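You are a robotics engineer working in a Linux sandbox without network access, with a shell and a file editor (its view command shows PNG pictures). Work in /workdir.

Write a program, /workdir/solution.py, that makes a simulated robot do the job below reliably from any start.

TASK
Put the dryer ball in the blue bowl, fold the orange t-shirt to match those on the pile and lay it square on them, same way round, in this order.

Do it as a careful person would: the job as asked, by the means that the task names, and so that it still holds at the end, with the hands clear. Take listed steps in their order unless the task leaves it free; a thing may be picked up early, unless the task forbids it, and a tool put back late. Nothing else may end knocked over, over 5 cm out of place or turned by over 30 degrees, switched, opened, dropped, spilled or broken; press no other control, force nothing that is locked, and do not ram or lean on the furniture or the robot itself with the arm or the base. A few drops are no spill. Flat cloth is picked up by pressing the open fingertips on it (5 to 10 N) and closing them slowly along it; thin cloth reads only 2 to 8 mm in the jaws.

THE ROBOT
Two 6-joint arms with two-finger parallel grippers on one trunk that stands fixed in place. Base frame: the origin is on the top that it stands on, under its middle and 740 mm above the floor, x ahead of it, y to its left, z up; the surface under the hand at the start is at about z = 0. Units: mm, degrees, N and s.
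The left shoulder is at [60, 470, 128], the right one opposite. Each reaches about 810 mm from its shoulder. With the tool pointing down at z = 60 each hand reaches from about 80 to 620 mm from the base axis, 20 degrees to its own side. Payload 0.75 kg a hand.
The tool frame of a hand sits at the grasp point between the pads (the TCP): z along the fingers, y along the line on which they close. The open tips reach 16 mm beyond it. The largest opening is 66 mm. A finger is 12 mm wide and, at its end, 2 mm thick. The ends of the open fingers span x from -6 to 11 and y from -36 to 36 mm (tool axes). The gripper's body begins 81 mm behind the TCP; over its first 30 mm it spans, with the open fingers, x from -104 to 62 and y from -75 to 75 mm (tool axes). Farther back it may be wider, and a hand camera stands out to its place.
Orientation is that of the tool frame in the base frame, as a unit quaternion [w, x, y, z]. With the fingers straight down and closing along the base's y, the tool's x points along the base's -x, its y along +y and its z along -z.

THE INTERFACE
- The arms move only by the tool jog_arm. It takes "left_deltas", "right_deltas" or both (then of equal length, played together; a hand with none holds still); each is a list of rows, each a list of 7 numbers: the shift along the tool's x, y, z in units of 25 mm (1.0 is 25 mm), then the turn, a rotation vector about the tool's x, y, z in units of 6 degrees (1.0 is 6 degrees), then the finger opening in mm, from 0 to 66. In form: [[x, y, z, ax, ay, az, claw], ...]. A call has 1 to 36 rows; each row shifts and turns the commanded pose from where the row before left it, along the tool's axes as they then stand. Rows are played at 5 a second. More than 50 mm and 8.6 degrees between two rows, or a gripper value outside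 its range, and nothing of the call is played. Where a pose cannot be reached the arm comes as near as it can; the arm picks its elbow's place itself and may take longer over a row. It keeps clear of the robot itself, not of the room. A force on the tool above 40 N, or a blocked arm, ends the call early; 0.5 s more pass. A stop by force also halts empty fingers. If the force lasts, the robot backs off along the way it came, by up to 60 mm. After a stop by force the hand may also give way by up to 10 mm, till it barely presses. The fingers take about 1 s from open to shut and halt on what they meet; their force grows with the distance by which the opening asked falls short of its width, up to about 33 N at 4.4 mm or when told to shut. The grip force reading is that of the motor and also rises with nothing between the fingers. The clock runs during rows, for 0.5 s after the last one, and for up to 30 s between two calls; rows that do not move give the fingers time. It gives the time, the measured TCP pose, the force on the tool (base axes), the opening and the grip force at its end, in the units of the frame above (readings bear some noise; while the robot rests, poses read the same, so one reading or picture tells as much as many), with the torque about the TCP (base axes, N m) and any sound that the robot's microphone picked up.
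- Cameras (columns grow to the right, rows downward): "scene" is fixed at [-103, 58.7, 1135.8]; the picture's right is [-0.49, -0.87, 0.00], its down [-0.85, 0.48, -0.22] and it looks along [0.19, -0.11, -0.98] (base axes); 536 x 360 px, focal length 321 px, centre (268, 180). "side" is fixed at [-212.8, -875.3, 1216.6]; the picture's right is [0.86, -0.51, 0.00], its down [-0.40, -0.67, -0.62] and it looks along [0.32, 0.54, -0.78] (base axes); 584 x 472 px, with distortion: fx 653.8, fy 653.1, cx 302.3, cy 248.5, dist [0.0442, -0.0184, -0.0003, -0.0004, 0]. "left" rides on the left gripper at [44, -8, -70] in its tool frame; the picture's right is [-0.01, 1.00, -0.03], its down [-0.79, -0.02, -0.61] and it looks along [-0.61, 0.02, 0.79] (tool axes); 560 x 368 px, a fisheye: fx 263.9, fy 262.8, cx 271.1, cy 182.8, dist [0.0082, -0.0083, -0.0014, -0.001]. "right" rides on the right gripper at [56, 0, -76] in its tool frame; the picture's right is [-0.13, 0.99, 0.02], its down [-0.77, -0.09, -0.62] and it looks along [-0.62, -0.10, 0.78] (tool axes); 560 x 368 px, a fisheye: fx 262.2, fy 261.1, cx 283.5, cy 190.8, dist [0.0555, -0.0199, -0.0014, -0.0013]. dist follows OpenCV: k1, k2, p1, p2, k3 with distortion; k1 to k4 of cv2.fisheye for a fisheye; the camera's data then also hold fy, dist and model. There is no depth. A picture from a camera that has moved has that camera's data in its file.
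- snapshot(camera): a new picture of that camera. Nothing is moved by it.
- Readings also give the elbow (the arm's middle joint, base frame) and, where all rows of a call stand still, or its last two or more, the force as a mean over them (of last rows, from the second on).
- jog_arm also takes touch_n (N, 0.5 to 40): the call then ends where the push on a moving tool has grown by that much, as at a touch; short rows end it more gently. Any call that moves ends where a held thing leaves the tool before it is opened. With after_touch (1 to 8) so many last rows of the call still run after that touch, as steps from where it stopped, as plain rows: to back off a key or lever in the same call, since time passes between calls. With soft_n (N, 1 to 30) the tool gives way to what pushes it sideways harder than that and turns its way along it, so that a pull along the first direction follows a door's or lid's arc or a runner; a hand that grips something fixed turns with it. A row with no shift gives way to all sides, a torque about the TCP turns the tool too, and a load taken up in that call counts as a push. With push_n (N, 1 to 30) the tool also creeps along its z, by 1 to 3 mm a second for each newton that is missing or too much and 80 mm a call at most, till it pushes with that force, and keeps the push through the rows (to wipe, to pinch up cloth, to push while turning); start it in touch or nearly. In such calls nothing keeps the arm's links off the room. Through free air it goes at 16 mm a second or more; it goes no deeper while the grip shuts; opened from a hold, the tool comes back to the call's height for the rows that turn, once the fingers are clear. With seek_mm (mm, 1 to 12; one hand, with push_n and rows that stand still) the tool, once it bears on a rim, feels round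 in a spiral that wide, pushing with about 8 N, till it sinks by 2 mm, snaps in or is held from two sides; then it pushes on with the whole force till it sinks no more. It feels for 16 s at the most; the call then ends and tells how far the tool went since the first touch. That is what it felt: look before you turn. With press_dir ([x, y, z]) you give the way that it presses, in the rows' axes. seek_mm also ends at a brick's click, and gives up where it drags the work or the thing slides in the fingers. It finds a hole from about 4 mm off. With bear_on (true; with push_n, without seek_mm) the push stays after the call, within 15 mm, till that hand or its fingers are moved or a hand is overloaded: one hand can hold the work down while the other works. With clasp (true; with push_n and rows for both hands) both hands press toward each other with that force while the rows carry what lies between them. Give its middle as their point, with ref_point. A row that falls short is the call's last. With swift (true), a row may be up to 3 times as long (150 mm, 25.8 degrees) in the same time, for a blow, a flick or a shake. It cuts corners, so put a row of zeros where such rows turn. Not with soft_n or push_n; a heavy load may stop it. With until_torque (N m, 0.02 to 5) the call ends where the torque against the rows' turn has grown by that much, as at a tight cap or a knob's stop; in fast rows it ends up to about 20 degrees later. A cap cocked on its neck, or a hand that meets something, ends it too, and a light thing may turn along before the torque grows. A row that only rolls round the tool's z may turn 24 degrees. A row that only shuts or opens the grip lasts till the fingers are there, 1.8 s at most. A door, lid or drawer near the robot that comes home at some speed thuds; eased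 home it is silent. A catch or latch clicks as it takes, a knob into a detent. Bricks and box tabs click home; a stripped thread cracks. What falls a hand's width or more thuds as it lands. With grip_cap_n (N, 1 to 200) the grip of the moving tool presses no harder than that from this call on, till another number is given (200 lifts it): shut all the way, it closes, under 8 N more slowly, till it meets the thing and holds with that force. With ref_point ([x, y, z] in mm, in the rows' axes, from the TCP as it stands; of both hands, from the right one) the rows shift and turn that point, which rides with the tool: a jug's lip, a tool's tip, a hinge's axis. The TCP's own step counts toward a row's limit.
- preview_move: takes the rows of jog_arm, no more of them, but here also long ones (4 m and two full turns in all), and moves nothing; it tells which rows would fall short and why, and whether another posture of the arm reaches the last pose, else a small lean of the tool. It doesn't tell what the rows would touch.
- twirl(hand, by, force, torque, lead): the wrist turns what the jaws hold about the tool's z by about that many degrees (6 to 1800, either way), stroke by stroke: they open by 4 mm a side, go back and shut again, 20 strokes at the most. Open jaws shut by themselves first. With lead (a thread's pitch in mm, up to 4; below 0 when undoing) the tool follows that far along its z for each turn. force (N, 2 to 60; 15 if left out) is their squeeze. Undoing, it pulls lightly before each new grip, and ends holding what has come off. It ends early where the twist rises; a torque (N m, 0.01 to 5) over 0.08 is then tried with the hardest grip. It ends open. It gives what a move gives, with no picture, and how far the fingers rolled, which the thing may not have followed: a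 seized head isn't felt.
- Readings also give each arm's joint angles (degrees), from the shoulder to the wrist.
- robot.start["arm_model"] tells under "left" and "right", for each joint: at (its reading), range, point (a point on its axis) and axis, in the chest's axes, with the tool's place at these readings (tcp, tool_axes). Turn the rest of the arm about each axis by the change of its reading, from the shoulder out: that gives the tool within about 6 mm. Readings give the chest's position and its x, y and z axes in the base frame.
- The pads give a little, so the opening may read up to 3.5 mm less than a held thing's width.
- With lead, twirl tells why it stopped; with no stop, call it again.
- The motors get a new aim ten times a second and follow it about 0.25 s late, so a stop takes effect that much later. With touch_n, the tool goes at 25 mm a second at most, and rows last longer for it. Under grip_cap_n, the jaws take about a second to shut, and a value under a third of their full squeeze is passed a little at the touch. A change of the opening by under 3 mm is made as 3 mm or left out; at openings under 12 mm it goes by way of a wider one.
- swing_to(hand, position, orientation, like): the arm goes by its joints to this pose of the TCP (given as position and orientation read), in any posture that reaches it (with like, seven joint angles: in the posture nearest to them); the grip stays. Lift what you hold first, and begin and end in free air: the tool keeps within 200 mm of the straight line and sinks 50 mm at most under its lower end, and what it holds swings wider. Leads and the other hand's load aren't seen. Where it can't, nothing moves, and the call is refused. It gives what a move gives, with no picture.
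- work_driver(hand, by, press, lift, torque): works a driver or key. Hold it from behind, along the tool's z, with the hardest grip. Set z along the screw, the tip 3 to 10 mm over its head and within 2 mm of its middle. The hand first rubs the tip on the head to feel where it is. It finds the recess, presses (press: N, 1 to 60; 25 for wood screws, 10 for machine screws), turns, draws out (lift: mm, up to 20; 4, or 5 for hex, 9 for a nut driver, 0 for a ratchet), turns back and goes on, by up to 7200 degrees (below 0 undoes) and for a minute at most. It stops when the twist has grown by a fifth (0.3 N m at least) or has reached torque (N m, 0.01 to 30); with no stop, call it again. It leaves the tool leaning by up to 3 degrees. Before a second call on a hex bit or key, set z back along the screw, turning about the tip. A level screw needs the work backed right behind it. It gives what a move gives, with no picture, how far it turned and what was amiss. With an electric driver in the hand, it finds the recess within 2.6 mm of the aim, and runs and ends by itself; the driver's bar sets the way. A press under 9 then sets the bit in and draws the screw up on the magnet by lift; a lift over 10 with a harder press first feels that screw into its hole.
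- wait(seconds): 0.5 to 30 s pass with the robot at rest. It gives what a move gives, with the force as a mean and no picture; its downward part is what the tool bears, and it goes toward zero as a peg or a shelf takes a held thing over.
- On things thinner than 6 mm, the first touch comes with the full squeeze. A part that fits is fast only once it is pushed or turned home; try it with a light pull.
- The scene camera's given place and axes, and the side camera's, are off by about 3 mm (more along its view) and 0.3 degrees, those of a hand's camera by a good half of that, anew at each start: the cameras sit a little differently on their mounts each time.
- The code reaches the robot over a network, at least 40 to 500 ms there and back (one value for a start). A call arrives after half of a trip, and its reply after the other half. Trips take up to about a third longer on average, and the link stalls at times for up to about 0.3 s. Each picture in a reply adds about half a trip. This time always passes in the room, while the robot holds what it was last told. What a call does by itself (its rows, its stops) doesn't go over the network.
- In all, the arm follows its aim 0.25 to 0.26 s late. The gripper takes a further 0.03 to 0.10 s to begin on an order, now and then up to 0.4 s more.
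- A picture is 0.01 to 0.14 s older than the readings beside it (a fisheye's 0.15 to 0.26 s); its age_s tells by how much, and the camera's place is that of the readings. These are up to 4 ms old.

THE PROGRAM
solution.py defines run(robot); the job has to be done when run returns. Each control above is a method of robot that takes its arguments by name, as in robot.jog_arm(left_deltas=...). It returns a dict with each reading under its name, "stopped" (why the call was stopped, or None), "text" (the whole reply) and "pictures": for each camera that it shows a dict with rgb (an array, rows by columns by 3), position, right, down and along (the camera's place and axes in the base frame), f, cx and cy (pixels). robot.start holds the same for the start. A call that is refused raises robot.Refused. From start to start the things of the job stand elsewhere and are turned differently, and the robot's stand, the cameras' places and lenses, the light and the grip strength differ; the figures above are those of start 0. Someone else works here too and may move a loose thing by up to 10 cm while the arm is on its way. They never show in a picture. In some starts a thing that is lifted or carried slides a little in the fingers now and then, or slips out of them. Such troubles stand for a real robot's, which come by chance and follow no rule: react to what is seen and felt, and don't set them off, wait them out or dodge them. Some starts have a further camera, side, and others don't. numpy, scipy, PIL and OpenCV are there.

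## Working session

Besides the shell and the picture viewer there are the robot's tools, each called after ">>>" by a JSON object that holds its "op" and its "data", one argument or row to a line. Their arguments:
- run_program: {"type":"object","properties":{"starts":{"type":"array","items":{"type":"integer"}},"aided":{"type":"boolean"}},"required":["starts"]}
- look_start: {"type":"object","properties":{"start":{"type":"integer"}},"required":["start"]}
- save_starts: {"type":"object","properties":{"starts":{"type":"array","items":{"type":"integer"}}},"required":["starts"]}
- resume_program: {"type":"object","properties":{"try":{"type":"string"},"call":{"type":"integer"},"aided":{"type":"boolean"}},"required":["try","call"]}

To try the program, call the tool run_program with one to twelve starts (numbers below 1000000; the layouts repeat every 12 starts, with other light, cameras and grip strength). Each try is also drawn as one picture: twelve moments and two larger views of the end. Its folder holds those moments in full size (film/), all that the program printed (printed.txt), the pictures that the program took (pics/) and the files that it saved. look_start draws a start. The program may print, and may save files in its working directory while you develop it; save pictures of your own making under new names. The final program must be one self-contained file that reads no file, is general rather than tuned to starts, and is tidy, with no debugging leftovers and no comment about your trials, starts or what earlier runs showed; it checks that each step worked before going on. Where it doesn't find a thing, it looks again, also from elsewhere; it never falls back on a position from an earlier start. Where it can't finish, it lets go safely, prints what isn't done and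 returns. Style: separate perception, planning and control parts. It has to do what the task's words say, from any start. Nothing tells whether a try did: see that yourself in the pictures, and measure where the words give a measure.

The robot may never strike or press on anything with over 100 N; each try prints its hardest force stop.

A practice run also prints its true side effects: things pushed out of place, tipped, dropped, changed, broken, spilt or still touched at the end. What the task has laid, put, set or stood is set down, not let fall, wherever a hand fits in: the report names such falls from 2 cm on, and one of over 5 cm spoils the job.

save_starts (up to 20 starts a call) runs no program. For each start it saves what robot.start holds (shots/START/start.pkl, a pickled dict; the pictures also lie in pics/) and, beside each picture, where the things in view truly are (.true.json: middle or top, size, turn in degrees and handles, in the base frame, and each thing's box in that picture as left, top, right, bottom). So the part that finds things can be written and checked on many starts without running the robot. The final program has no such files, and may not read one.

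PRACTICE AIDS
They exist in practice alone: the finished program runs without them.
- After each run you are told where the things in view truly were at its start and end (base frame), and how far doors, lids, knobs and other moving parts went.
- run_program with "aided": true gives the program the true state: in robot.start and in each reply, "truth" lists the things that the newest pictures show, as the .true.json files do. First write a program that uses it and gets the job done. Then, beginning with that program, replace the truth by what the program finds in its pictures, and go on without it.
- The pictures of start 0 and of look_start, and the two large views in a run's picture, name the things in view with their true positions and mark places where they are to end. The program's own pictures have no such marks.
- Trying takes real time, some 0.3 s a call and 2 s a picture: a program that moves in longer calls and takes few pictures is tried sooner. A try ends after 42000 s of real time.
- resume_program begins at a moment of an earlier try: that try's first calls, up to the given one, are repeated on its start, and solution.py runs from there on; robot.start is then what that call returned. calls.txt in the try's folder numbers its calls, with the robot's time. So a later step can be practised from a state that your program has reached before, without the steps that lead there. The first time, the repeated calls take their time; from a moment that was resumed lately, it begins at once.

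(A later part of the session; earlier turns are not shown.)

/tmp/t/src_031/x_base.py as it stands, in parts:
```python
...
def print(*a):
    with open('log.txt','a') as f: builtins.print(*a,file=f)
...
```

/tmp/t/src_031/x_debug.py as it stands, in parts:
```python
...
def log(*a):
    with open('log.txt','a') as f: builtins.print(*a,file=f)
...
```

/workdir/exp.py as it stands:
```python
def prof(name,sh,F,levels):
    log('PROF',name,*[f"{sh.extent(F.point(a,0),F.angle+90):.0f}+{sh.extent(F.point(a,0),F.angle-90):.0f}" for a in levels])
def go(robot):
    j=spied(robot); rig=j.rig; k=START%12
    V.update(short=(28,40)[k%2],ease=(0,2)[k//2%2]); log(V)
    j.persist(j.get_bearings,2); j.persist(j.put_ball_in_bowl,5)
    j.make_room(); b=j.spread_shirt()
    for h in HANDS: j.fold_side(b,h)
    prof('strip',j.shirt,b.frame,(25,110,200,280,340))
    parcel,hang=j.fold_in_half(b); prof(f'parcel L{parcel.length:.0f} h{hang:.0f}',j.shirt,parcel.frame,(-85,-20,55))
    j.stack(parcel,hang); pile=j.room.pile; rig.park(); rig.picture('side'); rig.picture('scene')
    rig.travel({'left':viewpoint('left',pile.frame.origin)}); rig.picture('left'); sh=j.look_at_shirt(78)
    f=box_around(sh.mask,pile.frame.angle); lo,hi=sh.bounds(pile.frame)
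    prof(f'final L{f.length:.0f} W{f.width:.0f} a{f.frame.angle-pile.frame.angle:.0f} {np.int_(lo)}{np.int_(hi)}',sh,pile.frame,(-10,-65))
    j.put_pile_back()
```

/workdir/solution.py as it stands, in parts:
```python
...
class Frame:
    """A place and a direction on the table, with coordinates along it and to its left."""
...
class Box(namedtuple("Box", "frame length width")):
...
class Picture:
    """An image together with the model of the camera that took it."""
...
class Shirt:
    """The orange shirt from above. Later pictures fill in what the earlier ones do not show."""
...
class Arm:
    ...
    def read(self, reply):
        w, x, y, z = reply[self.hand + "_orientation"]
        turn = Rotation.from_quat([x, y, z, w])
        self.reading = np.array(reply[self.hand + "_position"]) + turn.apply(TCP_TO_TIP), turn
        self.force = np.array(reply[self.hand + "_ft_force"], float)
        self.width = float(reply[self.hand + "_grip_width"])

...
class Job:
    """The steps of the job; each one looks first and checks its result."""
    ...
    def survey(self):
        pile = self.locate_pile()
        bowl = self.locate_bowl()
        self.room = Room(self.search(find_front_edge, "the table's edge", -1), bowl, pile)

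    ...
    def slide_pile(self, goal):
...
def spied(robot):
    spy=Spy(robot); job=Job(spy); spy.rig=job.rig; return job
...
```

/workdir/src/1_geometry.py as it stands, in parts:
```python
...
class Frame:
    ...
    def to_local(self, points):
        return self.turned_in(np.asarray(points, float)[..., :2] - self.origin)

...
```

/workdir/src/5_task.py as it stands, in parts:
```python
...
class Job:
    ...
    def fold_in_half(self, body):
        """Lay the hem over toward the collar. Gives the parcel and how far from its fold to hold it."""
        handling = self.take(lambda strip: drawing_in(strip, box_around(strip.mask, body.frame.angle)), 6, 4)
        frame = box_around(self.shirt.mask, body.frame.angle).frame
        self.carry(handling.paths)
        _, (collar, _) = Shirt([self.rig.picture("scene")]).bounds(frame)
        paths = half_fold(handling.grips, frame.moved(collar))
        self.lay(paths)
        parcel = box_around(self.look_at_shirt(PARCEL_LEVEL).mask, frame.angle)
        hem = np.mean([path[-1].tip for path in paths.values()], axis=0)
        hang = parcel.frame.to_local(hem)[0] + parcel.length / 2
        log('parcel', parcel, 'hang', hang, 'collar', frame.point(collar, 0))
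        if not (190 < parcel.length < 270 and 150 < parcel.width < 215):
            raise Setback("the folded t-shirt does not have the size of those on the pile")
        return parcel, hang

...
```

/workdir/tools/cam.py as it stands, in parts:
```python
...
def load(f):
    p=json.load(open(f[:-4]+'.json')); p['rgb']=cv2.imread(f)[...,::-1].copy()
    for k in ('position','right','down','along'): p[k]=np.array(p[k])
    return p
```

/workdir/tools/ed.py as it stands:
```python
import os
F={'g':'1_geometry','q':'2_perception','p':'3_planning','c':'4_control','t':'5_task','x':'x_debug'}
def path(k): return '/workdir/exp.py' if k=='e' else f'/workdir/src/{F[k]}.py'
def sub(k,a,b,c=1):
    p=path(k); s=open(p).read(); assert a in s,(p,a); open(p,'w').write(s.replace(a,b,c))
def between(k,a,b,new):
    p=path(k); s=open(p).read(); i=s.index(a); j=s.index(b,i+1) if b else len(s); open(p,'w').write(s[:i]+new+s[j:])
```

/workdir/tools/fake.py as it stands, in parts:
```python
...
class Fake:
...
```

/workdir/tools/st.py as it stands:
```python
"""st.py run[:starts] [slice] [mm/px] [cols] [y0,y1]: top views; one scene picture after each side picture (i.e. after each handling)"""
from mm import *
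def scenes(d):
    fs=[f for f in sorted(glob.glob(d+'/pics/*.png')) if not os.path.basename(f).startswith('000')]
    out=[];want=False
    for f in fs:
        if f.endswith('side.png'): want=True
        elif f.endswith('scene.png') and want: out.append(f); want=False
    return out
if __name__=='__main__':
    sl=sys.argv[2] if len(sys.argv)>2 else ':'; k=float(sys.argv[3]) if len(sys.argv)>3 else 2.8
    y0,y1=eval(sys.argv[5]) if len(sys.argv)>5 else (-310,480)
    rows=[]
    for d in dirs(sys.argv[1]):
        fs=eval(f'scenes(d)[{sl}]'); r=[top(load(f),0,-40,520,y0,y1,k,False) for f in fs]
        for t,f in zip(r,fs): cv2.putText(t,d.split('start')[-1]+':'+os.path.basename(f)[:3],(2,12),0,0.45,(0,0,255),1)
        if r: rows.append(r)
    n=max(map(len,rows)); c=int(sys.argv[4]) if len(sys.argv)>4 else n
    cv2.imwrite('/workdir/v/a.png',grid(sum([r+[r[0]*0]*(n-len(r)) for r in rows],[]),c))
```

>>> {"op": "run_program", "data": {
  "starts": [216,217,218,219,220,221,222,223,224,225,226,227],
  "aided": true
}}

```text
start 216: the program crashed; ended at 0 s after 0 calls; force stops 0; side effects: none; picture: runs/032_start216/film.png
truly, at the start (base frame, mm): dryer ball middle [100.0, 258.0, 27.0], turned 71.0 degrees; blue bowl top [272.0, -494.0, 3.0], turned 97.0 degrees; orange t-shirt middle [270.0, -110.0, 20.0], its own corners (two of the hem, then the upper outer ends) [[311.0, -109.0, 2.0], [319.0, -85.0, 1.0], [238.0, -19.0, 1.0], [392.0, -172.0, 1.0]], the middle of its top edge [281.0, -158.0, 1.0], 28% lying open; enamel bowl middle [272.0, -494.0, 19.0], turned 97.0 degrees; folded t-shirt middle [336.0, 383.0, 51.0], turned 91.0 degrees; folded t-shirt middle [328.0, 375.0, 30.0], turned 92.0 degrees; folded t-shirt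 middle [334.0, 384.0, 10.0], turned 89.0 degrees
truly, at the end (base frame, mm): dryer ball middle [100.0, 258.0, 27.0], turned 71.0 degrees; blue bowl top [272.0, -494.0, 3.0], turned 97.0 degrees; orange t-shirt middle [270.0, -110.0, 20.0], its own corners (two of the hem, then the upper outer ends) [[311.0, -109.0, 2.0], [319.0, -85.0, 1.0], [238.0, -19.0, 1.0], [392.0, -172.0, 1.0]], the middle of its top edge [281.0, -158.0, 1.0], 28% lying open; enamel bowl middle [272.0, -494.0, 19.0], turned 97.0 degrees; folded t-shirt middle [336.0, 383.0, 51.0], turned 91.0 degrees; folded t-shirt middle [328.0, 375.0, 30.0], turned 92.0 degrees; folded t-shirt middle [334.0, 384.0, 10.0], turned 89.0 degrees
Traceback (most recent call last):
KeyError: 'run'

start 217: the program crashed; ended at 0 s after 0 calls; force stops 0; side effects: none; picture: runs/032_start217/film.png
truly, at the start (base frame, mm): dryer ball middle [56.0, 200.0, 26.0], turned -123.0 degrees; blue bowl top [237.0, -402.0, 3.0], turned 83.0 degrees; orange t-shirt middle [157.0, -86.0, 20.0], its own corners (two of the hem, then the upper outer ends) [[199.0, -91.0, 2.0], [209.0, -69.0, 0.0], [139.0, 8.0, 0.0], [269.0, -166.0, 1.0]], the middle of its top edge [161.0, -135.0, 0.0], 28% lying open; folded t-shirt middle [291.0, 293.0, 51.0], turned 96.0 degrees; folded t-shirt middle [285.0, 283.0, 30.0], turned 97.0 degrees; folded t-shirt middle [289.0, 289.0, 9.0], turned 95.0 degrees; enamel bowl middle [237.0, -402.0, 20.0], turned 83.0 degrees; side brush middle [284.0, 767.0, 39.0], turned 84.0 degrees; side brush middle [125.0, 784.0, 39.0], turned 84.0 degrees
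truly, at the end (base frame, mm): dryer ball middle [56.0, 200.0, 26.0], turned -123.0 degrees; blue bowl top [237.0, -402.0, 3.0], turned 83.0 degrees; orange t-shirt middle [157.0, -86.0, 20.0], its own corners (two of the hem, then the upper outer ends) [[199.0, -91.0, 2.0], [209.0, -69.0, 0.0], [139.0, 8.0, 0.0], [269.0, -166.0, 1.0]], the middle of its top edge [161.0, -135.0, 0.0], 28% lying open; folded t-shirt middle [291.0, 293.0, 51.0], turned 96.0 degrees; folded t-shirt middle [285.0, 283.0, 30.0], turned 97.0 degrees; folded t-shirt middle [289.0, 289.0, 9.0], turned 95.0 degrees; enamel bowl middle [237.0, -402.0, 20.0], turned 83.0 degrees; side brush middle [284.0, 767.0, 39.0], turned 84.0 degrees; side brush middle [125.0, 784.0, 39.0], turned 84.0 degrees
Traceback (most recent call last):
KeyError: 'run'

start 218: the program crashed; ended at 0 s after 0 calls; force stops 0; side effects: none; picture: runs/032_start218/film.png
truly, at the start (base frame, mm): dryer ball middle [105.0, 292.0, 21.0], turned 118.0 degrees; blue bowl top [294.0, -416.0, -2.0], turned 52.0 degrees; orange t-shirt middle [205.0, -49.0, 15.0], its own corners (two of the hem, then the upper outer ends) [[239.0, -72.0, -4.0], [259.0, -58.0, -4.0], [233.0, 43.0, -5.0], [267.0, -171.0, -4.0]], the middle of its top edge [185.0, -94.0, -5.0], 29% lying open; enamel bowl middle [294.0, -416.0, 13.0], turned 52.0 degrees; folded t-shirt middle [301.0, 358.0, 46.0], turned 93.0 degrees; folded t-shirt middle [294.0, 351.0, 25.0], turned 95.0 degrees; folded t-shirt middle [300.0, 360.0, 4.0], turned 92.0 degrees
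truly, at the end (base frame, mm): dryer ball middle [105.0, 292.0, 21.0], turned 118.0 degrees; blue bowl top [294.0, -416.0, -2.0], turned 52.0 degrees; orange t-shirt middle [205.0, -49.0, 15.0], its own corners (two of the hem, then the upper outer ends) [[239.0, -72.0, -4.0], [259.0, -58.0, -4.0], [233.0, 43.0, -5.0], [267.0, -171.0, -4.0]], the middle of its top edge [185.0, -94.0, -5.0], 29% lying open; enamel bowl middle [294.0, -416.0, 13.0], turned 52.0 degrees; folded t-shirt middle [301.0, 358.0, 46.0], turned 93.0 degrees; folded t-shirt middle [294.0, 351.0, 25.0], turned 95.0 degrees; folded t-shirt middle [300.0, 360.0, 4.0], turned 92.0 degrees
Traceback (most recent call last):
KeyError: 'run'

start 219: the program crashed; ended at 0 s after 0 calls; force stops 0; side effects: none; picture: runs/032_start219/film.png
truly, at the start (base frame, mm): dryer ball middle [18.0, 328.0, 21.0], turned -59.0 degrees; blue bowl top [158.0, -292.0, 0.0], turned 103.0 degrees; orange t-shirt middle [242.0, -38.0, 17.0], its own corners (two of the hem, then the upper outer ends) [[281.0, -51.0, -1.0], [296.0, -32.0, -2.0], [244.0, 59.0, -3.0], [334.0, -139.0, -2.0]], the middle of its top edge [235.0, -86.0, -3.0], 29% lying open; folded t-shirt middle [233.0, 254.0, 48.0], turned 107.0 degrees; folded t-shirt middle [229.0, 243.0, 27.0], turned 108.0 degrees; folded t-shirt middle [232.0, 250.0, 6.0], turned 105.0 degrees; enamel bowl middle [158.0, -292.0, 17.0], turned 103.0 degrees
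truly, at the end (base frame, mm): dryer ball middle [18.0, 328.0, 21.0], turned -59.0 degrees; blue bowl top [158.0, -292.0, 0.0], turned 103.0 degrees; orange t-shirt middle [242.0, -38.0, 17.0], its own corners (two of the hem, then the upper outer ends) [[281.0, -51.0, -1.0], [296.0, -32.0, -2.0], [244.0, 59.0, -3.0], [334.0, -139.0, -2.0]], the middle of its top edge [235.0, -86.0, -3.0], 29% lying open; folded t-shirt middle [233.0, 254.0, 48.0], turned 107.0 degrees; folded t-shirt middle [229.0, 243.0, 27.0], turned 108.0 degrees; folded t-shirt middle [232.0, 250.0, 6.0], turned 105.0 degrees; enamel bowl middle [158.0, -292.0, 17.0], turned 103.0 degrees
Traceback (most recent call last):
KeyError: 'run'

start 220: the program crashed; ended at 0 s after 0 calls; force stops 0; side effects: none; picture: runs/032_start220/film.png
truly, at the start (base frame, mm): dryer ball middle [73.0, 311.0, 24.0], turned 72.0 degrees; blue bowl top [357.0, -252.0, 4.0], turned 75.0 degrees; orange t-shirt middle [249.0, 45.0, 21.0], its own corners (two of the hem, then the upper outer ends) [[280.0, 17.0, 2.0], [301.0, 28.0, 1.0], [290.0, 132.0, 1.0], [293.0, -85.0, 2.0]], the middle of its top edge [224.0, 3.0, 1.0], 28% lying open; enamel bowl middle [357.0, -252.0, 20.0], turned 75.0 degrees; folded t-shirt middle [284.0, 332.0, 52.0], turned 89.0 degrees; folded t-shirt middle [276.0, 326.0, 31.0], turned 90.0 degrees; folded t-shirt middle [283.0, 334.0, 10.0], turned 88.0 degrees
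truly, at the end (base frame, mm): dryer ball middle [73.0, 311.0, 24.0], turned 72.0 degrees; blue bowl top [357.0, -252.0, 4.0], turned 75.0 degrees; orange t-shirt middle [249.0, 45.0, 21.0], its own corners (two of the hem, then the upper outer ends) [[280.0, 17.0, 2.0], [301.0, 28.0, 1.0], [290.0, 132.0, 1.0], [293.0, -85.0, 2.0]], the middle of its top edge [224.0, 3.0, 1.0], 28% lying open; enamel bowl middle [357.0, -252.0, 20.0], turned 75.0 degrees; folded t-shirt middle [284.0, 332.0, 52.0], turned 89.0 degrees; folded t-shirt middle [276.0, 326.0, 31.0], turned 90.0 degrees; folded t-shirt middle [283.0, 334.0, 10.0], turned 88.0 degrees
Traceback (most recent call last):
KeyError: 'run'

start 221: the program crashed; ended at 0 s after 0 calls; force stops 0; side effects: none; picture: runs/032_start221/film.png
truly, at the start (base frame, mm): dryer ball middle [72.0, 268.0, 24.0], turned 17.0 degrees; blue bowl top [266.0, -323.0, 2.0], turned 69.0 degrees; orange t-shirt middle [296.0, -90.0, 18.0], its own corners (two of the hem, then the upper outer ends) [[328.0, -117.0, 0.0], [349.0, -104.0, -1.0], [333.0, -1.0, -1.0], [346.0, -218.0, -1.0]], the middle of its top edge [272.0, -133.0, -1.0], 29% lying open; enamel bowl middle [266.0, -323.0, 17.0], turned 69.0 degrees; folded t-shirt middle [307.0, 313.0, 50.0], turned 84.0 degrees; folded t-shirt middle [301.0, 312.0, 28.0], turned 85.0 degrees; folded t-shirt middle [308.0, 320.0, 8.0], turned 82.0 degrees
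truly, at the end (base frame, mm): dryer ball middle [72.0, 268.0, 24.0], turned 17.0 degrees; blue bowl top [266.0, -323.0, 2.0], turned 69.0 degrees; orange t-shirt middle [296.0, -90.0, 18.0], its own corners (two of the hem, then the upper outer ends) [[328.0, -117.0, 0.0], [349.0, -104.0, -1.0], [333.0, -1.0, -1.0], [346.0, -218.0, -1.0]], the middle of its top edge [272.0, -133.0, -1.0], 29% lying open; enamel bowl middle [266.0, -323.0, 17.0], turned 69.0 degrees; folded t-shirt middle [307.0, 313.0, 50.0], turned 84.0 degrees; folded t-shirt middle [301.0, 312.0, 28.0], turned 85.0 degrees; folded t-shirt middle [308.0, 320.0, 8.0], turned 82.0 degrees
Traceback (most recent call last):
KeyError: 'run'

start 222: the program crashed; ended at 0 s after 0 calls; force stops 0; side effects: none; picture: runs/032_start222/film.png
truly, at the start (base frame, mm): dryer ball middle [23.0, 187.0, 17.0], turned -88.0 degrees; blue bowl top [364.0, -310.0, -6.0], turned 94.0 degrees; orange t-shirt middle [180.0, -134.0, 11.0], its own corners (two of the hem, then the upper outer ends) [[211.0, -162.0, -7.0], [232.0, -150.0, -8.0], [219.0, -46.0, -9.0], [226.0, -264.0, -8.0]], the middle of its top edge [155.0, -177.0, -8.0], 28% lying open; enamel bowl middle [364.0, -310.0, 11.0], turned 94.0 degrees; folded t-shirt middle [313.0, 358.0, 42.0], turned 102.0 degrees; folded t-shirt middle [307.0, 350.0, 21.0], turned 103.0 degrees; folded t-shirt middle [311.0, 355.0, 0.0], turned 100.0 degrees
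truly, at the end (base frame, mm): dryer ball middle [23.0, 187.0, 17.0], turned -88.0 degrees; blue bowl top [364.0, -310.0, -6.0], turned 94.0 degrees; orange t-shirt middle [180.0, -134.0, 11.0], its own corners (two of the hem, then the upper outer ends) [[211.0, -162.0, -7.0], [232.0, -150.0, -8.0], [219.0, -46.0, -9.0], [226.0, -264.0, -8.0]], the middle of its top edge [155.0, -177.0, -8.0], 28% lying open; enamel bowl middle [364.0, -310.0, 11.0], turned 94.0 degrees; folded t-shirt middle [313.0, 358.0, 42.0], turned 102.0 degrees; folded t-shirt middle [307.0, 350.0, 21.0], turned 103.0 degrees; folded t-shirt middle [311.0, 355.0, 0.0], turned 100.0 degrees
Traceback (most recent call last):
KeyError: 'run'

start 223: the program crashed; ended at 0 s after 0 calls; force stops 0; side effects: none; picture: runs/032_start223/film.png
truly, at the start (base frame, mm): dryer ball middle [33.0, 269.0, 16.0], turned -140.0 degrees; blue bowl top [150.0, -222.0, -6.0], turned 103.0 degrees; orange t-shirt middle [242.0, 55.0, 11.0], its own corners (two of the hem, then the upper outer ends) [[281.0, 40.0, -7.0], [297.0, 59.0, -8.0], [248.0, 151.0, -9.0], [330.0, -50.0, -8.0]], the middle of its top edge [233.0, 7.0, -8.0], 29% lying open; folded t-shirt middle [318.0, 385.0, 42.0], turned 100.0 degrees; enamel bowl middle [150.0, -222.0, 9.0], turned 103.0 degrees; folded t-shirt middle [312.0, 374.0, 21.0], turned 101.0 degrees; folded t-shirt middle [316.0, 382.0, 0.0], turned 98.0 degrees
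truly, at the end (base frame, mm): dryer ball middle [33.0, 269.0, 16.0], turned -140.0 degrees; blue bowl top [150.0, -222.0, -6.0], turned 103.0 degrees; orange t-shirt middle [242.0, 55.0, 11.0], its own corners (two of the hem, then the upper outer ends) [[281.0, 40.0, -7.0], [297.0, 59.0, -8.0], [248.0, 151.0, -9.0], [330.0, -50.0, -8.0]], the middle of its top edge [233.0, 7.0, -8.0], 29% lying open; folded t-shirt middle [318.0, 385.0, 42.0], turned 100.0 degrees; enamel bowl middle [150.0, -222.0, 9.0], turned 103.0 degrees; folded t-shirt middle [312.0, 374.0, 21.0], turned 101.0 degrees; folded t-shirt middle [316.0, 382.0, 0.0], turned 98.0 degrees
Traceback (most recent call last):
KeyError: 'run'

start 224: the program crashed; ended at 0 s after 0 calls; force stops 0; side effects: none; picture: runs/032_start224/film.png
truly, at the start (base frame, mm): dryer ball middle [11.0, 204.0, 25.0], turned -77.0 degrees; blue bowl top [224.0, -253.0, 3.0], turned 101.0 degrees; orange t-shirt middle [243.0, 22.0, 20.0], its own corners (two of the hem, then the upper outer ends) [[284.0, 13.0, 1.0], [297.0, 34.0, 0.0], [236.0, 118.0, 0.0], [346.0, -69.0, 1.0]], the middle of its top edge [242.0, -27.0, 0.0], 29% lying open; enamel bowl middle [224.0, -253.0, 19.0], turned 101.0 degrees; folded t-shirt middle [305.0, 393.0, 51.0], turned 89.0 degrees; folded t-shirt middle [297.0, 386.0, 30.0], turned 90.0 degrees; folded t-shirt middle [305.0, 394.0, 9.0], turned 88.0 degrees
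truly, at the end (base frame, mm): dryer ball middle [11.0, 204.0, 25.0], turned -77.0 degrees; blue bowl top [224.0, -253.0, 3.0], turned 101.0 degrees; orange t-shirt middle [243.0, 22.0, 20.0], its own corners (two of the hem, then the upper outer ends) [[284.0, 13.0, 1.0], [297.0, 34.0, 0.0], [236.0, 118.0, 0.0], [346.0, -69.0, 1.0]], the middle of its top edge [242.0, -27.0, 0.0], 29% lying open; enamel bowl middle [224.0, -253.0, 19.0], turned 101.0 degrees; folded t-shirt middle [305.0, 393.0, 51.0], turned 89.0 degrees; folded t-shirt middle [297.0, 386.0, 30.0], turned 90.0 degrees; folded t-shirt middle [305.0, 394.0, 9.0], turned 88.0 degrees
Traceback (most recent call last):
KeyError: 'run'

start 225: the program crashed; ended at 0 s after 0 calls; force stops 0; side effects: none; picture: runs/032_start225/film.png
truly, at the start (base frame, mm): dryer ball middle [-4.0, 279.0, 23.0], turned 82.0 degrees; blue bowl top [240.0, -349.0, 2.0], turned 61.0 degrees; orange t-shirt middle [230.0, 13.0, 19.0], its own corners (two of the hem, then the upper outer ends) [[270.0, 0.0, 1.0], [285.0, 20.0, -1.0], [231.0, 109.0, -1.0], [325.0, -87.0, 0.0]], the middle of its top edge [225.0, -36.0, -1.0], 29% lying open; folded t-shirt middle [204.0, 274.0, 50.0], turned 92.0 degrees; folded t-shirt middle [196.0, 268.0, 29.0], turned 93.0 degrees; enamel bowl middle [240.0, -349.0, 18.0], turned 61.0 degrees; folded t-shirt middle [204.0, 277.0, 8.0], turned 90.0 degrees
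truly, at the end (base frame, mm): dryer ball middle [-4.0, 279.0, 23.0], turned 82.0 degrees; blue bowl top [240.0, -349.0, 2.0], turned 61.0 degrees; orange t-shirt middle [230.0, 13.0, 19.0], its own corners (two of the hem, then the upper outer ends) [[270.0, 0.0, 1.0], [285.0, 20.0, -1.0], [231.0, 109.0, -1.0], [325.0, -87.0, 0.0]], the middle of its top edge [225.0, -36.0, -1.0], 29% lying open; folded t-shirt middle [204.0, 274.0, 50.0], turned 92.0 degrees; folded t-shirt middle [196.0, 268.0, 29.0], turned 93.0 degrees; enamel bowl middle [240.0, -349.0, 18.0], turned 61.0 degrees; folded t-shirt middle [204.0, 277.0, 8.0], turned 90.0 degrees
Traceback (most recent call last):
KeyError: 'run'

start 226: the program crashed; ended at 0 s after 0 calls; force stops 0; side effects: none; picture: runs/032_start226/film.png
truly, at the start (base frame, mm): dryer ball middle [-5.0, 331.0, 19.0], turned 40.0 degrees; blue bowl top [257.0, -308.0, -2.0], turned 53.0 degrees; orange t-shirt middle [179.0, -21.0, 15.0], its own corners (two of the hem, then the upper outer ends) [[221.0, -27.0, -3.0], [232.0, -6.0, -4.0], [165.0, 74.0, -5.0], [289.0, -104.0, -4.0]], the middle of its top edge [182.0, -70.0, -4.0], 29% lying open; enamel bowl middle [257.0, -308.0, 15.0], turned 53.0 degrees; folded t-shirt middle [281.0, 317.0, 46.0], turned 80.0 degrees; folded t-shirt middle [275.0, 320.0, 25.0], turned 81.0 degrees; folded t-shirt middle [282.0, 324.0, 4.0], turned 79.0 degrees
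truly, at the end (base frame, mm): dryer ball middle [-5.0, 331.0, 19.0], turned 40.0 degrees; blue bowl top [257.0, -308.0, -2.0], turned 53.0 degrees; orange t-shirt middle [179.0, -21.0, 15.0], its own corners (two of the hem, then the upper outer ends) [[221.0, -27.0, -3.0], [232.0, -6.0, -4.0], [165.0, 74.0, -5.0], [289.0, -104.0, -4.0]], the middle of its top edge [182.0, -70.0, -4.0], 29% lying open; enamel bowl middle [257.0, -308.0, 15.0], turned 53.0 degrees; folded t-shirt middle [281.0, 317.0, 46.0], turned 80.0 degrees; folded t-shirt middle [275.0, 320.0, 25.0], turned 81.0 degrees; folded t-shirt middle [282.0, 324.0, 4.0], turned 79.0 degrees
Traceback (most recent call last):
KeyError: 'run'

start 227: the program crashed; ended at 0 s after 0 calls; force stops 0; side effects: none; picture: runs/032_start227/film.png
truly, at the start (base frame, mm): dryer ball middle [52.0, 163.0, 23.0], turned 119.0 degrees; blue bowl top [221.0, -325.0, 0.0], turned 64.0 degrees; orange t-shirt middle [160.0, -83.0, 17.0], its own corners (two of the hem, then the upper outer ends) [[192.0, -110.0, -1.0], [213.0, -98.0, -3.0], [197.0, 6.0, -3.0], [210.0, -211.0, -2.0]], the middle of its top edge [136.0, -127.0, -3.0], 29% lying open; folded t-shirt middle [272.0, 296.0, 48.0], turned 105.0 degrees; enamel bowl middle [221.0, -325.0, 17.0], turned 64.0 degrees; folded t-shirt middle [267.0, 287.0, 27.0], turned 106.0 degrees; folded t-shirt middle [271.0, 292.0, 6.0], turned 104.0 degrees
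truly, at the end (base frame, mm): dryer ball middle [52.0, 163.0, 23.0], turned 119.0 degrees; blue bowl top [221.0, -325.0, 0.0], turned 64.0 degrees; orange t-shirt middle [160.0, -83.0, 17.0], its own corners (two of the hem, then the upper outer ends) [[192.0, -110.0, -1.0], [213.0, -98.0, -3.0], [197.0, 6.0, -3.0], [210.0, -211.0, -2.0]], the middle of its top edge [136.0, -127.0, -3.0], 29% lying open; folded t-shirt middle [272.0, 296.0, 48.0], turned 105.0 degrees; enamel bowl middle [221.0, -325.0, 17.0], turned 64.0 degrees; folded t-shirt middle [267.0, 287.0, 27.0], turned 106.0 degrees; folded t-shirt middle [271.0, 292.0, 6.0], turned 104.0 degrees
Traceback (most recent call last):
KeyError: 'run'
```

```bash
cd /workdir; cat >> src/x_debug.py <<'E'
def run(robot):
    try: go(robot)
    except Exception as e: log('FAIL',traceback.format_exc()); print('FAIL',repr(e)[:90])
E
cat > tools/lint.py <<'E'
import sys,builtins,dis,types,importlib.util
p=sys.argv[1]; sp=importlib.util.spec_from_file_location('s',p); m=importlib.util.module_from_spec(sp); sp.loader.exec_module(m); assert hasattr(m,'run')
used=set()
def walk(c):
    for i in dis.get_instructions(c):
        if i.opname in('LOAD_GLOBAL','LOAD_NAME','LOAD_ATTR','LOAD_METHOD'): used.add(i.argval)
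        if i.opname=='LOAD_GLOBAL' and not hasattr(m,i.argval) and not hasattr(builtins,i.argval): print('UNDEFINED',i.argval,'in',c.co_name)
    for k in c.co_consts:
        if isinstance(k,types.CodeType): walk(k)
walk(compile(open(p).read(),p,'exec'))
names=[n for n in vars(m) if not n.startswith('__')]+[a for c in vars(m).values() if isinstance(c,type) and c.__module__=='s' for a in vars(c) if not a.startswith('_') and (callable(vars(c)[a]) or isinstance(vars(c)[a],property))]
print('unused',[n for n in names if n not in used and n not in('run','resume','RUN')])
E
cat > mk <<'E'
#!/bin/sh
cd /workdir; cat src/[1-5]_*.py src/x_debug.py exp.py > solution.py; python tools/lint.py solution.py; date
E
./mk; cat tools/fake.py | head -30
```

```text
unused ['HEM_INSET', 'fold_and_stack']
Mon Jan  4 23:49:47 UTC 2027
"""kinematic stand-in for the robot: replays saved scene pictures, to catch plain bugs"""
import sys; sys.path.insert(0,'/workdir'); sys.path.insert(0,'/workdir/tools')
from cam import *
from scipy.spatial.transform import Rotation as R
class Fake:
    class Refused(Exception): pass
    def __init__(s,st,scenes):
        s.start=start(st); s.s=dict(s.start); s.scenes=list(scenes)
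    def jog_arm(s,**k):
        n=0
        for h in ('left','right'):
            if h+'_deltas' not in k: continue
            q=s.s[h+'_orientation']; r=R.from_quat([*q[1:],q[0]]); p=np.array(s.s[h+'_position']); n=len(k[h+'_deltas']); assert 1<=n<=36
            for row in k[h+'_deltas']:
                row=np.array(row); assert np.linalg.norm(row[:3])<=2 and np.linalg.norm(row[3:6])*6<=8.6 and 0<=row[6]<=66,row
                p=p+r.apply(row[:3]*25); r=r*R.from_rotvec(row[3:6]*6,degrees=True)
            q=r.as_quat(); s.s[h+'_orientation']=[q[3],*q[:3]]; s.s[h+'_position']=p; s.s[h+'_grip_width']=max(3,row[6])
            s.s[h+'_ft_force']=[0,0,9 if (p+r.apply([0,0,16]))[2]<8 else 0]
        s.s['time_s']+=n/5+0.7
        return dict(s.s,text='',stopped=None)
    def wait(s,seconds): return dict(s.s,text='',stopped=None)
    def snapshot(s,camera):
        p=s.start['pictures'][camera]
        if camera=='scene' and s.scenes: p=load(s.scenes.pop(0) if len(s.scenes)>1 else s.scenes[0])
        if camera in('left','right'): p=dict(p,rgb=p['rgb']*0)
        return {'pictures':{camera:p}}
```

```bash
cd /workdir; cat > /tmp/t/smoke.py <<'E'
import sys,os; sys.path[:0]=['/workdir','/workdir/tools']
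from st import *
from fake import Fake
os.chdir('/tmp/t')
import solution as S
d='/workdir/runs/031_start213'; st=[d+'/pics/000_scene.png']+scenes(d)
class F(Fake):
    def snapshot(s,camera):
        s.scenes=st[:1]; return Fake.snapshot(s,camera)
L=[]; S.log=lambda *a:L.append(' '.join(map(str,a)))
old=S.Job.lay
def lay(s,*a,**k):
    old(s,*a,**k)
    if len(st)>1: st.pop(0)
S.Job.lay=lay
fb=S.find_ball; B=fb(S.Picture(load(st[0]))); S.find_ball=lambda p,e=None: B if e is None else B._replace(centre=np.array(e))
S.ball_in_bowl=lambda p:True
S.find_pile=lambda p:S.Box(S.Frame((204,274),2),214,177)
ob=S.Shirt.bounds
def bounds(s,f):
    lo,hi=ob(s,f); n=sys._getframe(1).f_code.co_name
    return lo,hi-[50*(n=='lift_parcel'),0]
S.Shirt.bounds=bounds
r=F(9,[]); S.run(r); j=S.spied(r); j.survey(); j.slide_pile(-30)
print('\n'.join(l[:1500 if l.startswith('FAIL') else 150] for l in L if not l.startswith(('[','   ','found'))))
E
cd tools; python /tmp/t/smoke.py
```

```text
FAIL Setback('the fingers missed the dryer ball')
{'t1': 0, 't2': 2, 't3': 20, 'level': 335, 'ws': 160, 'wh': 154, 'rise': 1.15, 'depth': 25, 'short': 28, 'extra': 12, 'ease': 0}
felt 5.99999999999994 7.347880794884122e-16
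felt 5.999999999999883 7.347880794884122e-16
SETBACK the fingers missed the dryer ball
SETBACK the fingers missed the dryer ball
SETBACK the fingers missed the dryer ball
SETBACK the fingers missed the dryer ball
SETBACK the fingers missed the dryer ball
FAIL Traceback (most recent call last):
  File "/workdir/solution.py", line 1600, in run
    try: go(robot)
         ~~^^^^^^^
  File "/workdir/solution.py", line 1607, in go
    j.persist(j.get_bearings,2); j.persist(j.put_ball_in_bowl,5)
                                 ~~~~~~~~~^^^^^^^^^^^^^^^^^^^^^^
  File "/workdir/solution.py", line 1272, in persist
    return step()
  File "/workdir/solution.py", line 1361, in put_ball_in_bowl
    self.pick_ball(nearest, ball)
    ~~~~~~~~~~~~~~^^^^^^^^^^^^^^^
  File "/workdir/solution.py", line 1389, in pick_ball
    raise Setback("the fingers missed the dryer ball")
solution.Setback: the fingers missed the dryer ball

felt 6.197936399747254 4.7691937113738705
shift 0.0 -30/workdir/solution.py:1577: RuntimeWarning: invalid value encountered in arccos
  a.read(r); lean=np.degrees(np.arccos(-a.reading[1].as_matrix()[2,2]))
```

```bash
cd /workdir; sed -i "s/s.s\[h+'_grip_width'\]=max(3,row\[6\])/s.cap=k.get('grip_cap_n',getattr(s,'cap',200)); s.s[h+'_grip_width']=max(50 if s.cap==14 else 3,row[6])/" tools/fake.py; cd tools; python /tmp/t/smoke.py 2>&1 | tail -32
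```

```text
skew 20
parcel Box(frame=F([301.8   8.8],-0.5), length=np.float64(209.02471587736974), width=np.float64(175.74200797218538)) hang 227.56167169135588 collar [4
PROF parcel L209 h228 84+87 87+86 83+78
slide 0.0 40 145.719101761557
FAIL Traceback (most recent call last):
  File "/workdir/solution.py", line 1600, in run
    try: go(robot)
         ~~^^^^^^^
  File "/workdir/solution.py", line 1612, in go
    j.stack(parcel,hang); pile=j.room.pile; rig.park(); rig.picture('side'); rig.picture('scene')
    ~~~~~~~^^^^^^^^^^^^^
  File "/workdir/solution.py", line 1537, in stack
    holds, hang = self.lift_parcel(parcel, hang)
                  ~~~~~~~~~~~~~~~~^^^^^^^^^^^^^^
  File "/workdir/solution.py", line 1524, in lift_parcel
    handling = self.take(lambda cloth: lifting(cloth, box_around(cloth.mask, parcel.frame.angle),
                                               hang - inset), PARCEL_LEVEL, 4)
  File "/workdir/solution.py", line 1412, in take
    handling = plan(shirt)
  File "/workdir/solution.py", line 1524, in <lambda>
    handling = self.take(lambda cloth: lifting(cloth, box_around(cloth.mask, parcel.frame.angle),
                                       ~~~~~~~^^^^^^^^^^^^^^^^^^^^^^^^^^^^^^^^^^^^^^^^^^^^^^^^^^^
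                                               hang - inset), PARCEL_LEVEL, 4)
                                               ^^^^^^^^^^^^^
  File "/workdir/solution.py", line 950, in lifting
    grips = side_grips(shirt, held.moved(0, turn=180), 38, 9)
  File "/workdir/solution.py", line 796, in side_grips
    edge = frame.to_world((0, side * (side * across[np.abs(along) < 8]).max()))
                                     ~~~~~~~~~~~~~~~~~~~~~~~~~~~~~~~~~~~~~~^^
felt 6.1979363997474355 4.7691937113738705
shift 0.0 -30
```

```bash
cd /workdir; python - <<'E'
import sys; sys.path.insert(0,'tools')
from ed import *
sub('t','hang = parcel.frame.to_local(hem)[0] + parcel.length / 2','hang = min(parcel.frame.to_local(hem)[0] + parcel.length / 2, parcel.length - 42)')
E
./mk; cd tools; python /tmp/t/smoke.py 2>&1 | tail -9
```

```text
unused ['HEM_INSET', 'fold_and_stack']
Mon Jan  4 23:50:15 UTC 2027
skew 20
parcel Box(frame=F([301.8   8.8],-0.5), length=np.float64(209.02471587736974), width=np.float64(175.74200797218538)) hang 167.02471587736974 collar [4
PROF parcel L209 h167 84+87 87+86 83+78
slide 0.0 40 106.26205304052985
lifted 46.899408486323466
excess [-44.5 -44.5] 40
PROF final L218 W160 a-16 [-114  -86][87 94] 12+3 92+75
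felt 6.197936399746997 4.7691937113738705
shift 0.0 -30
```

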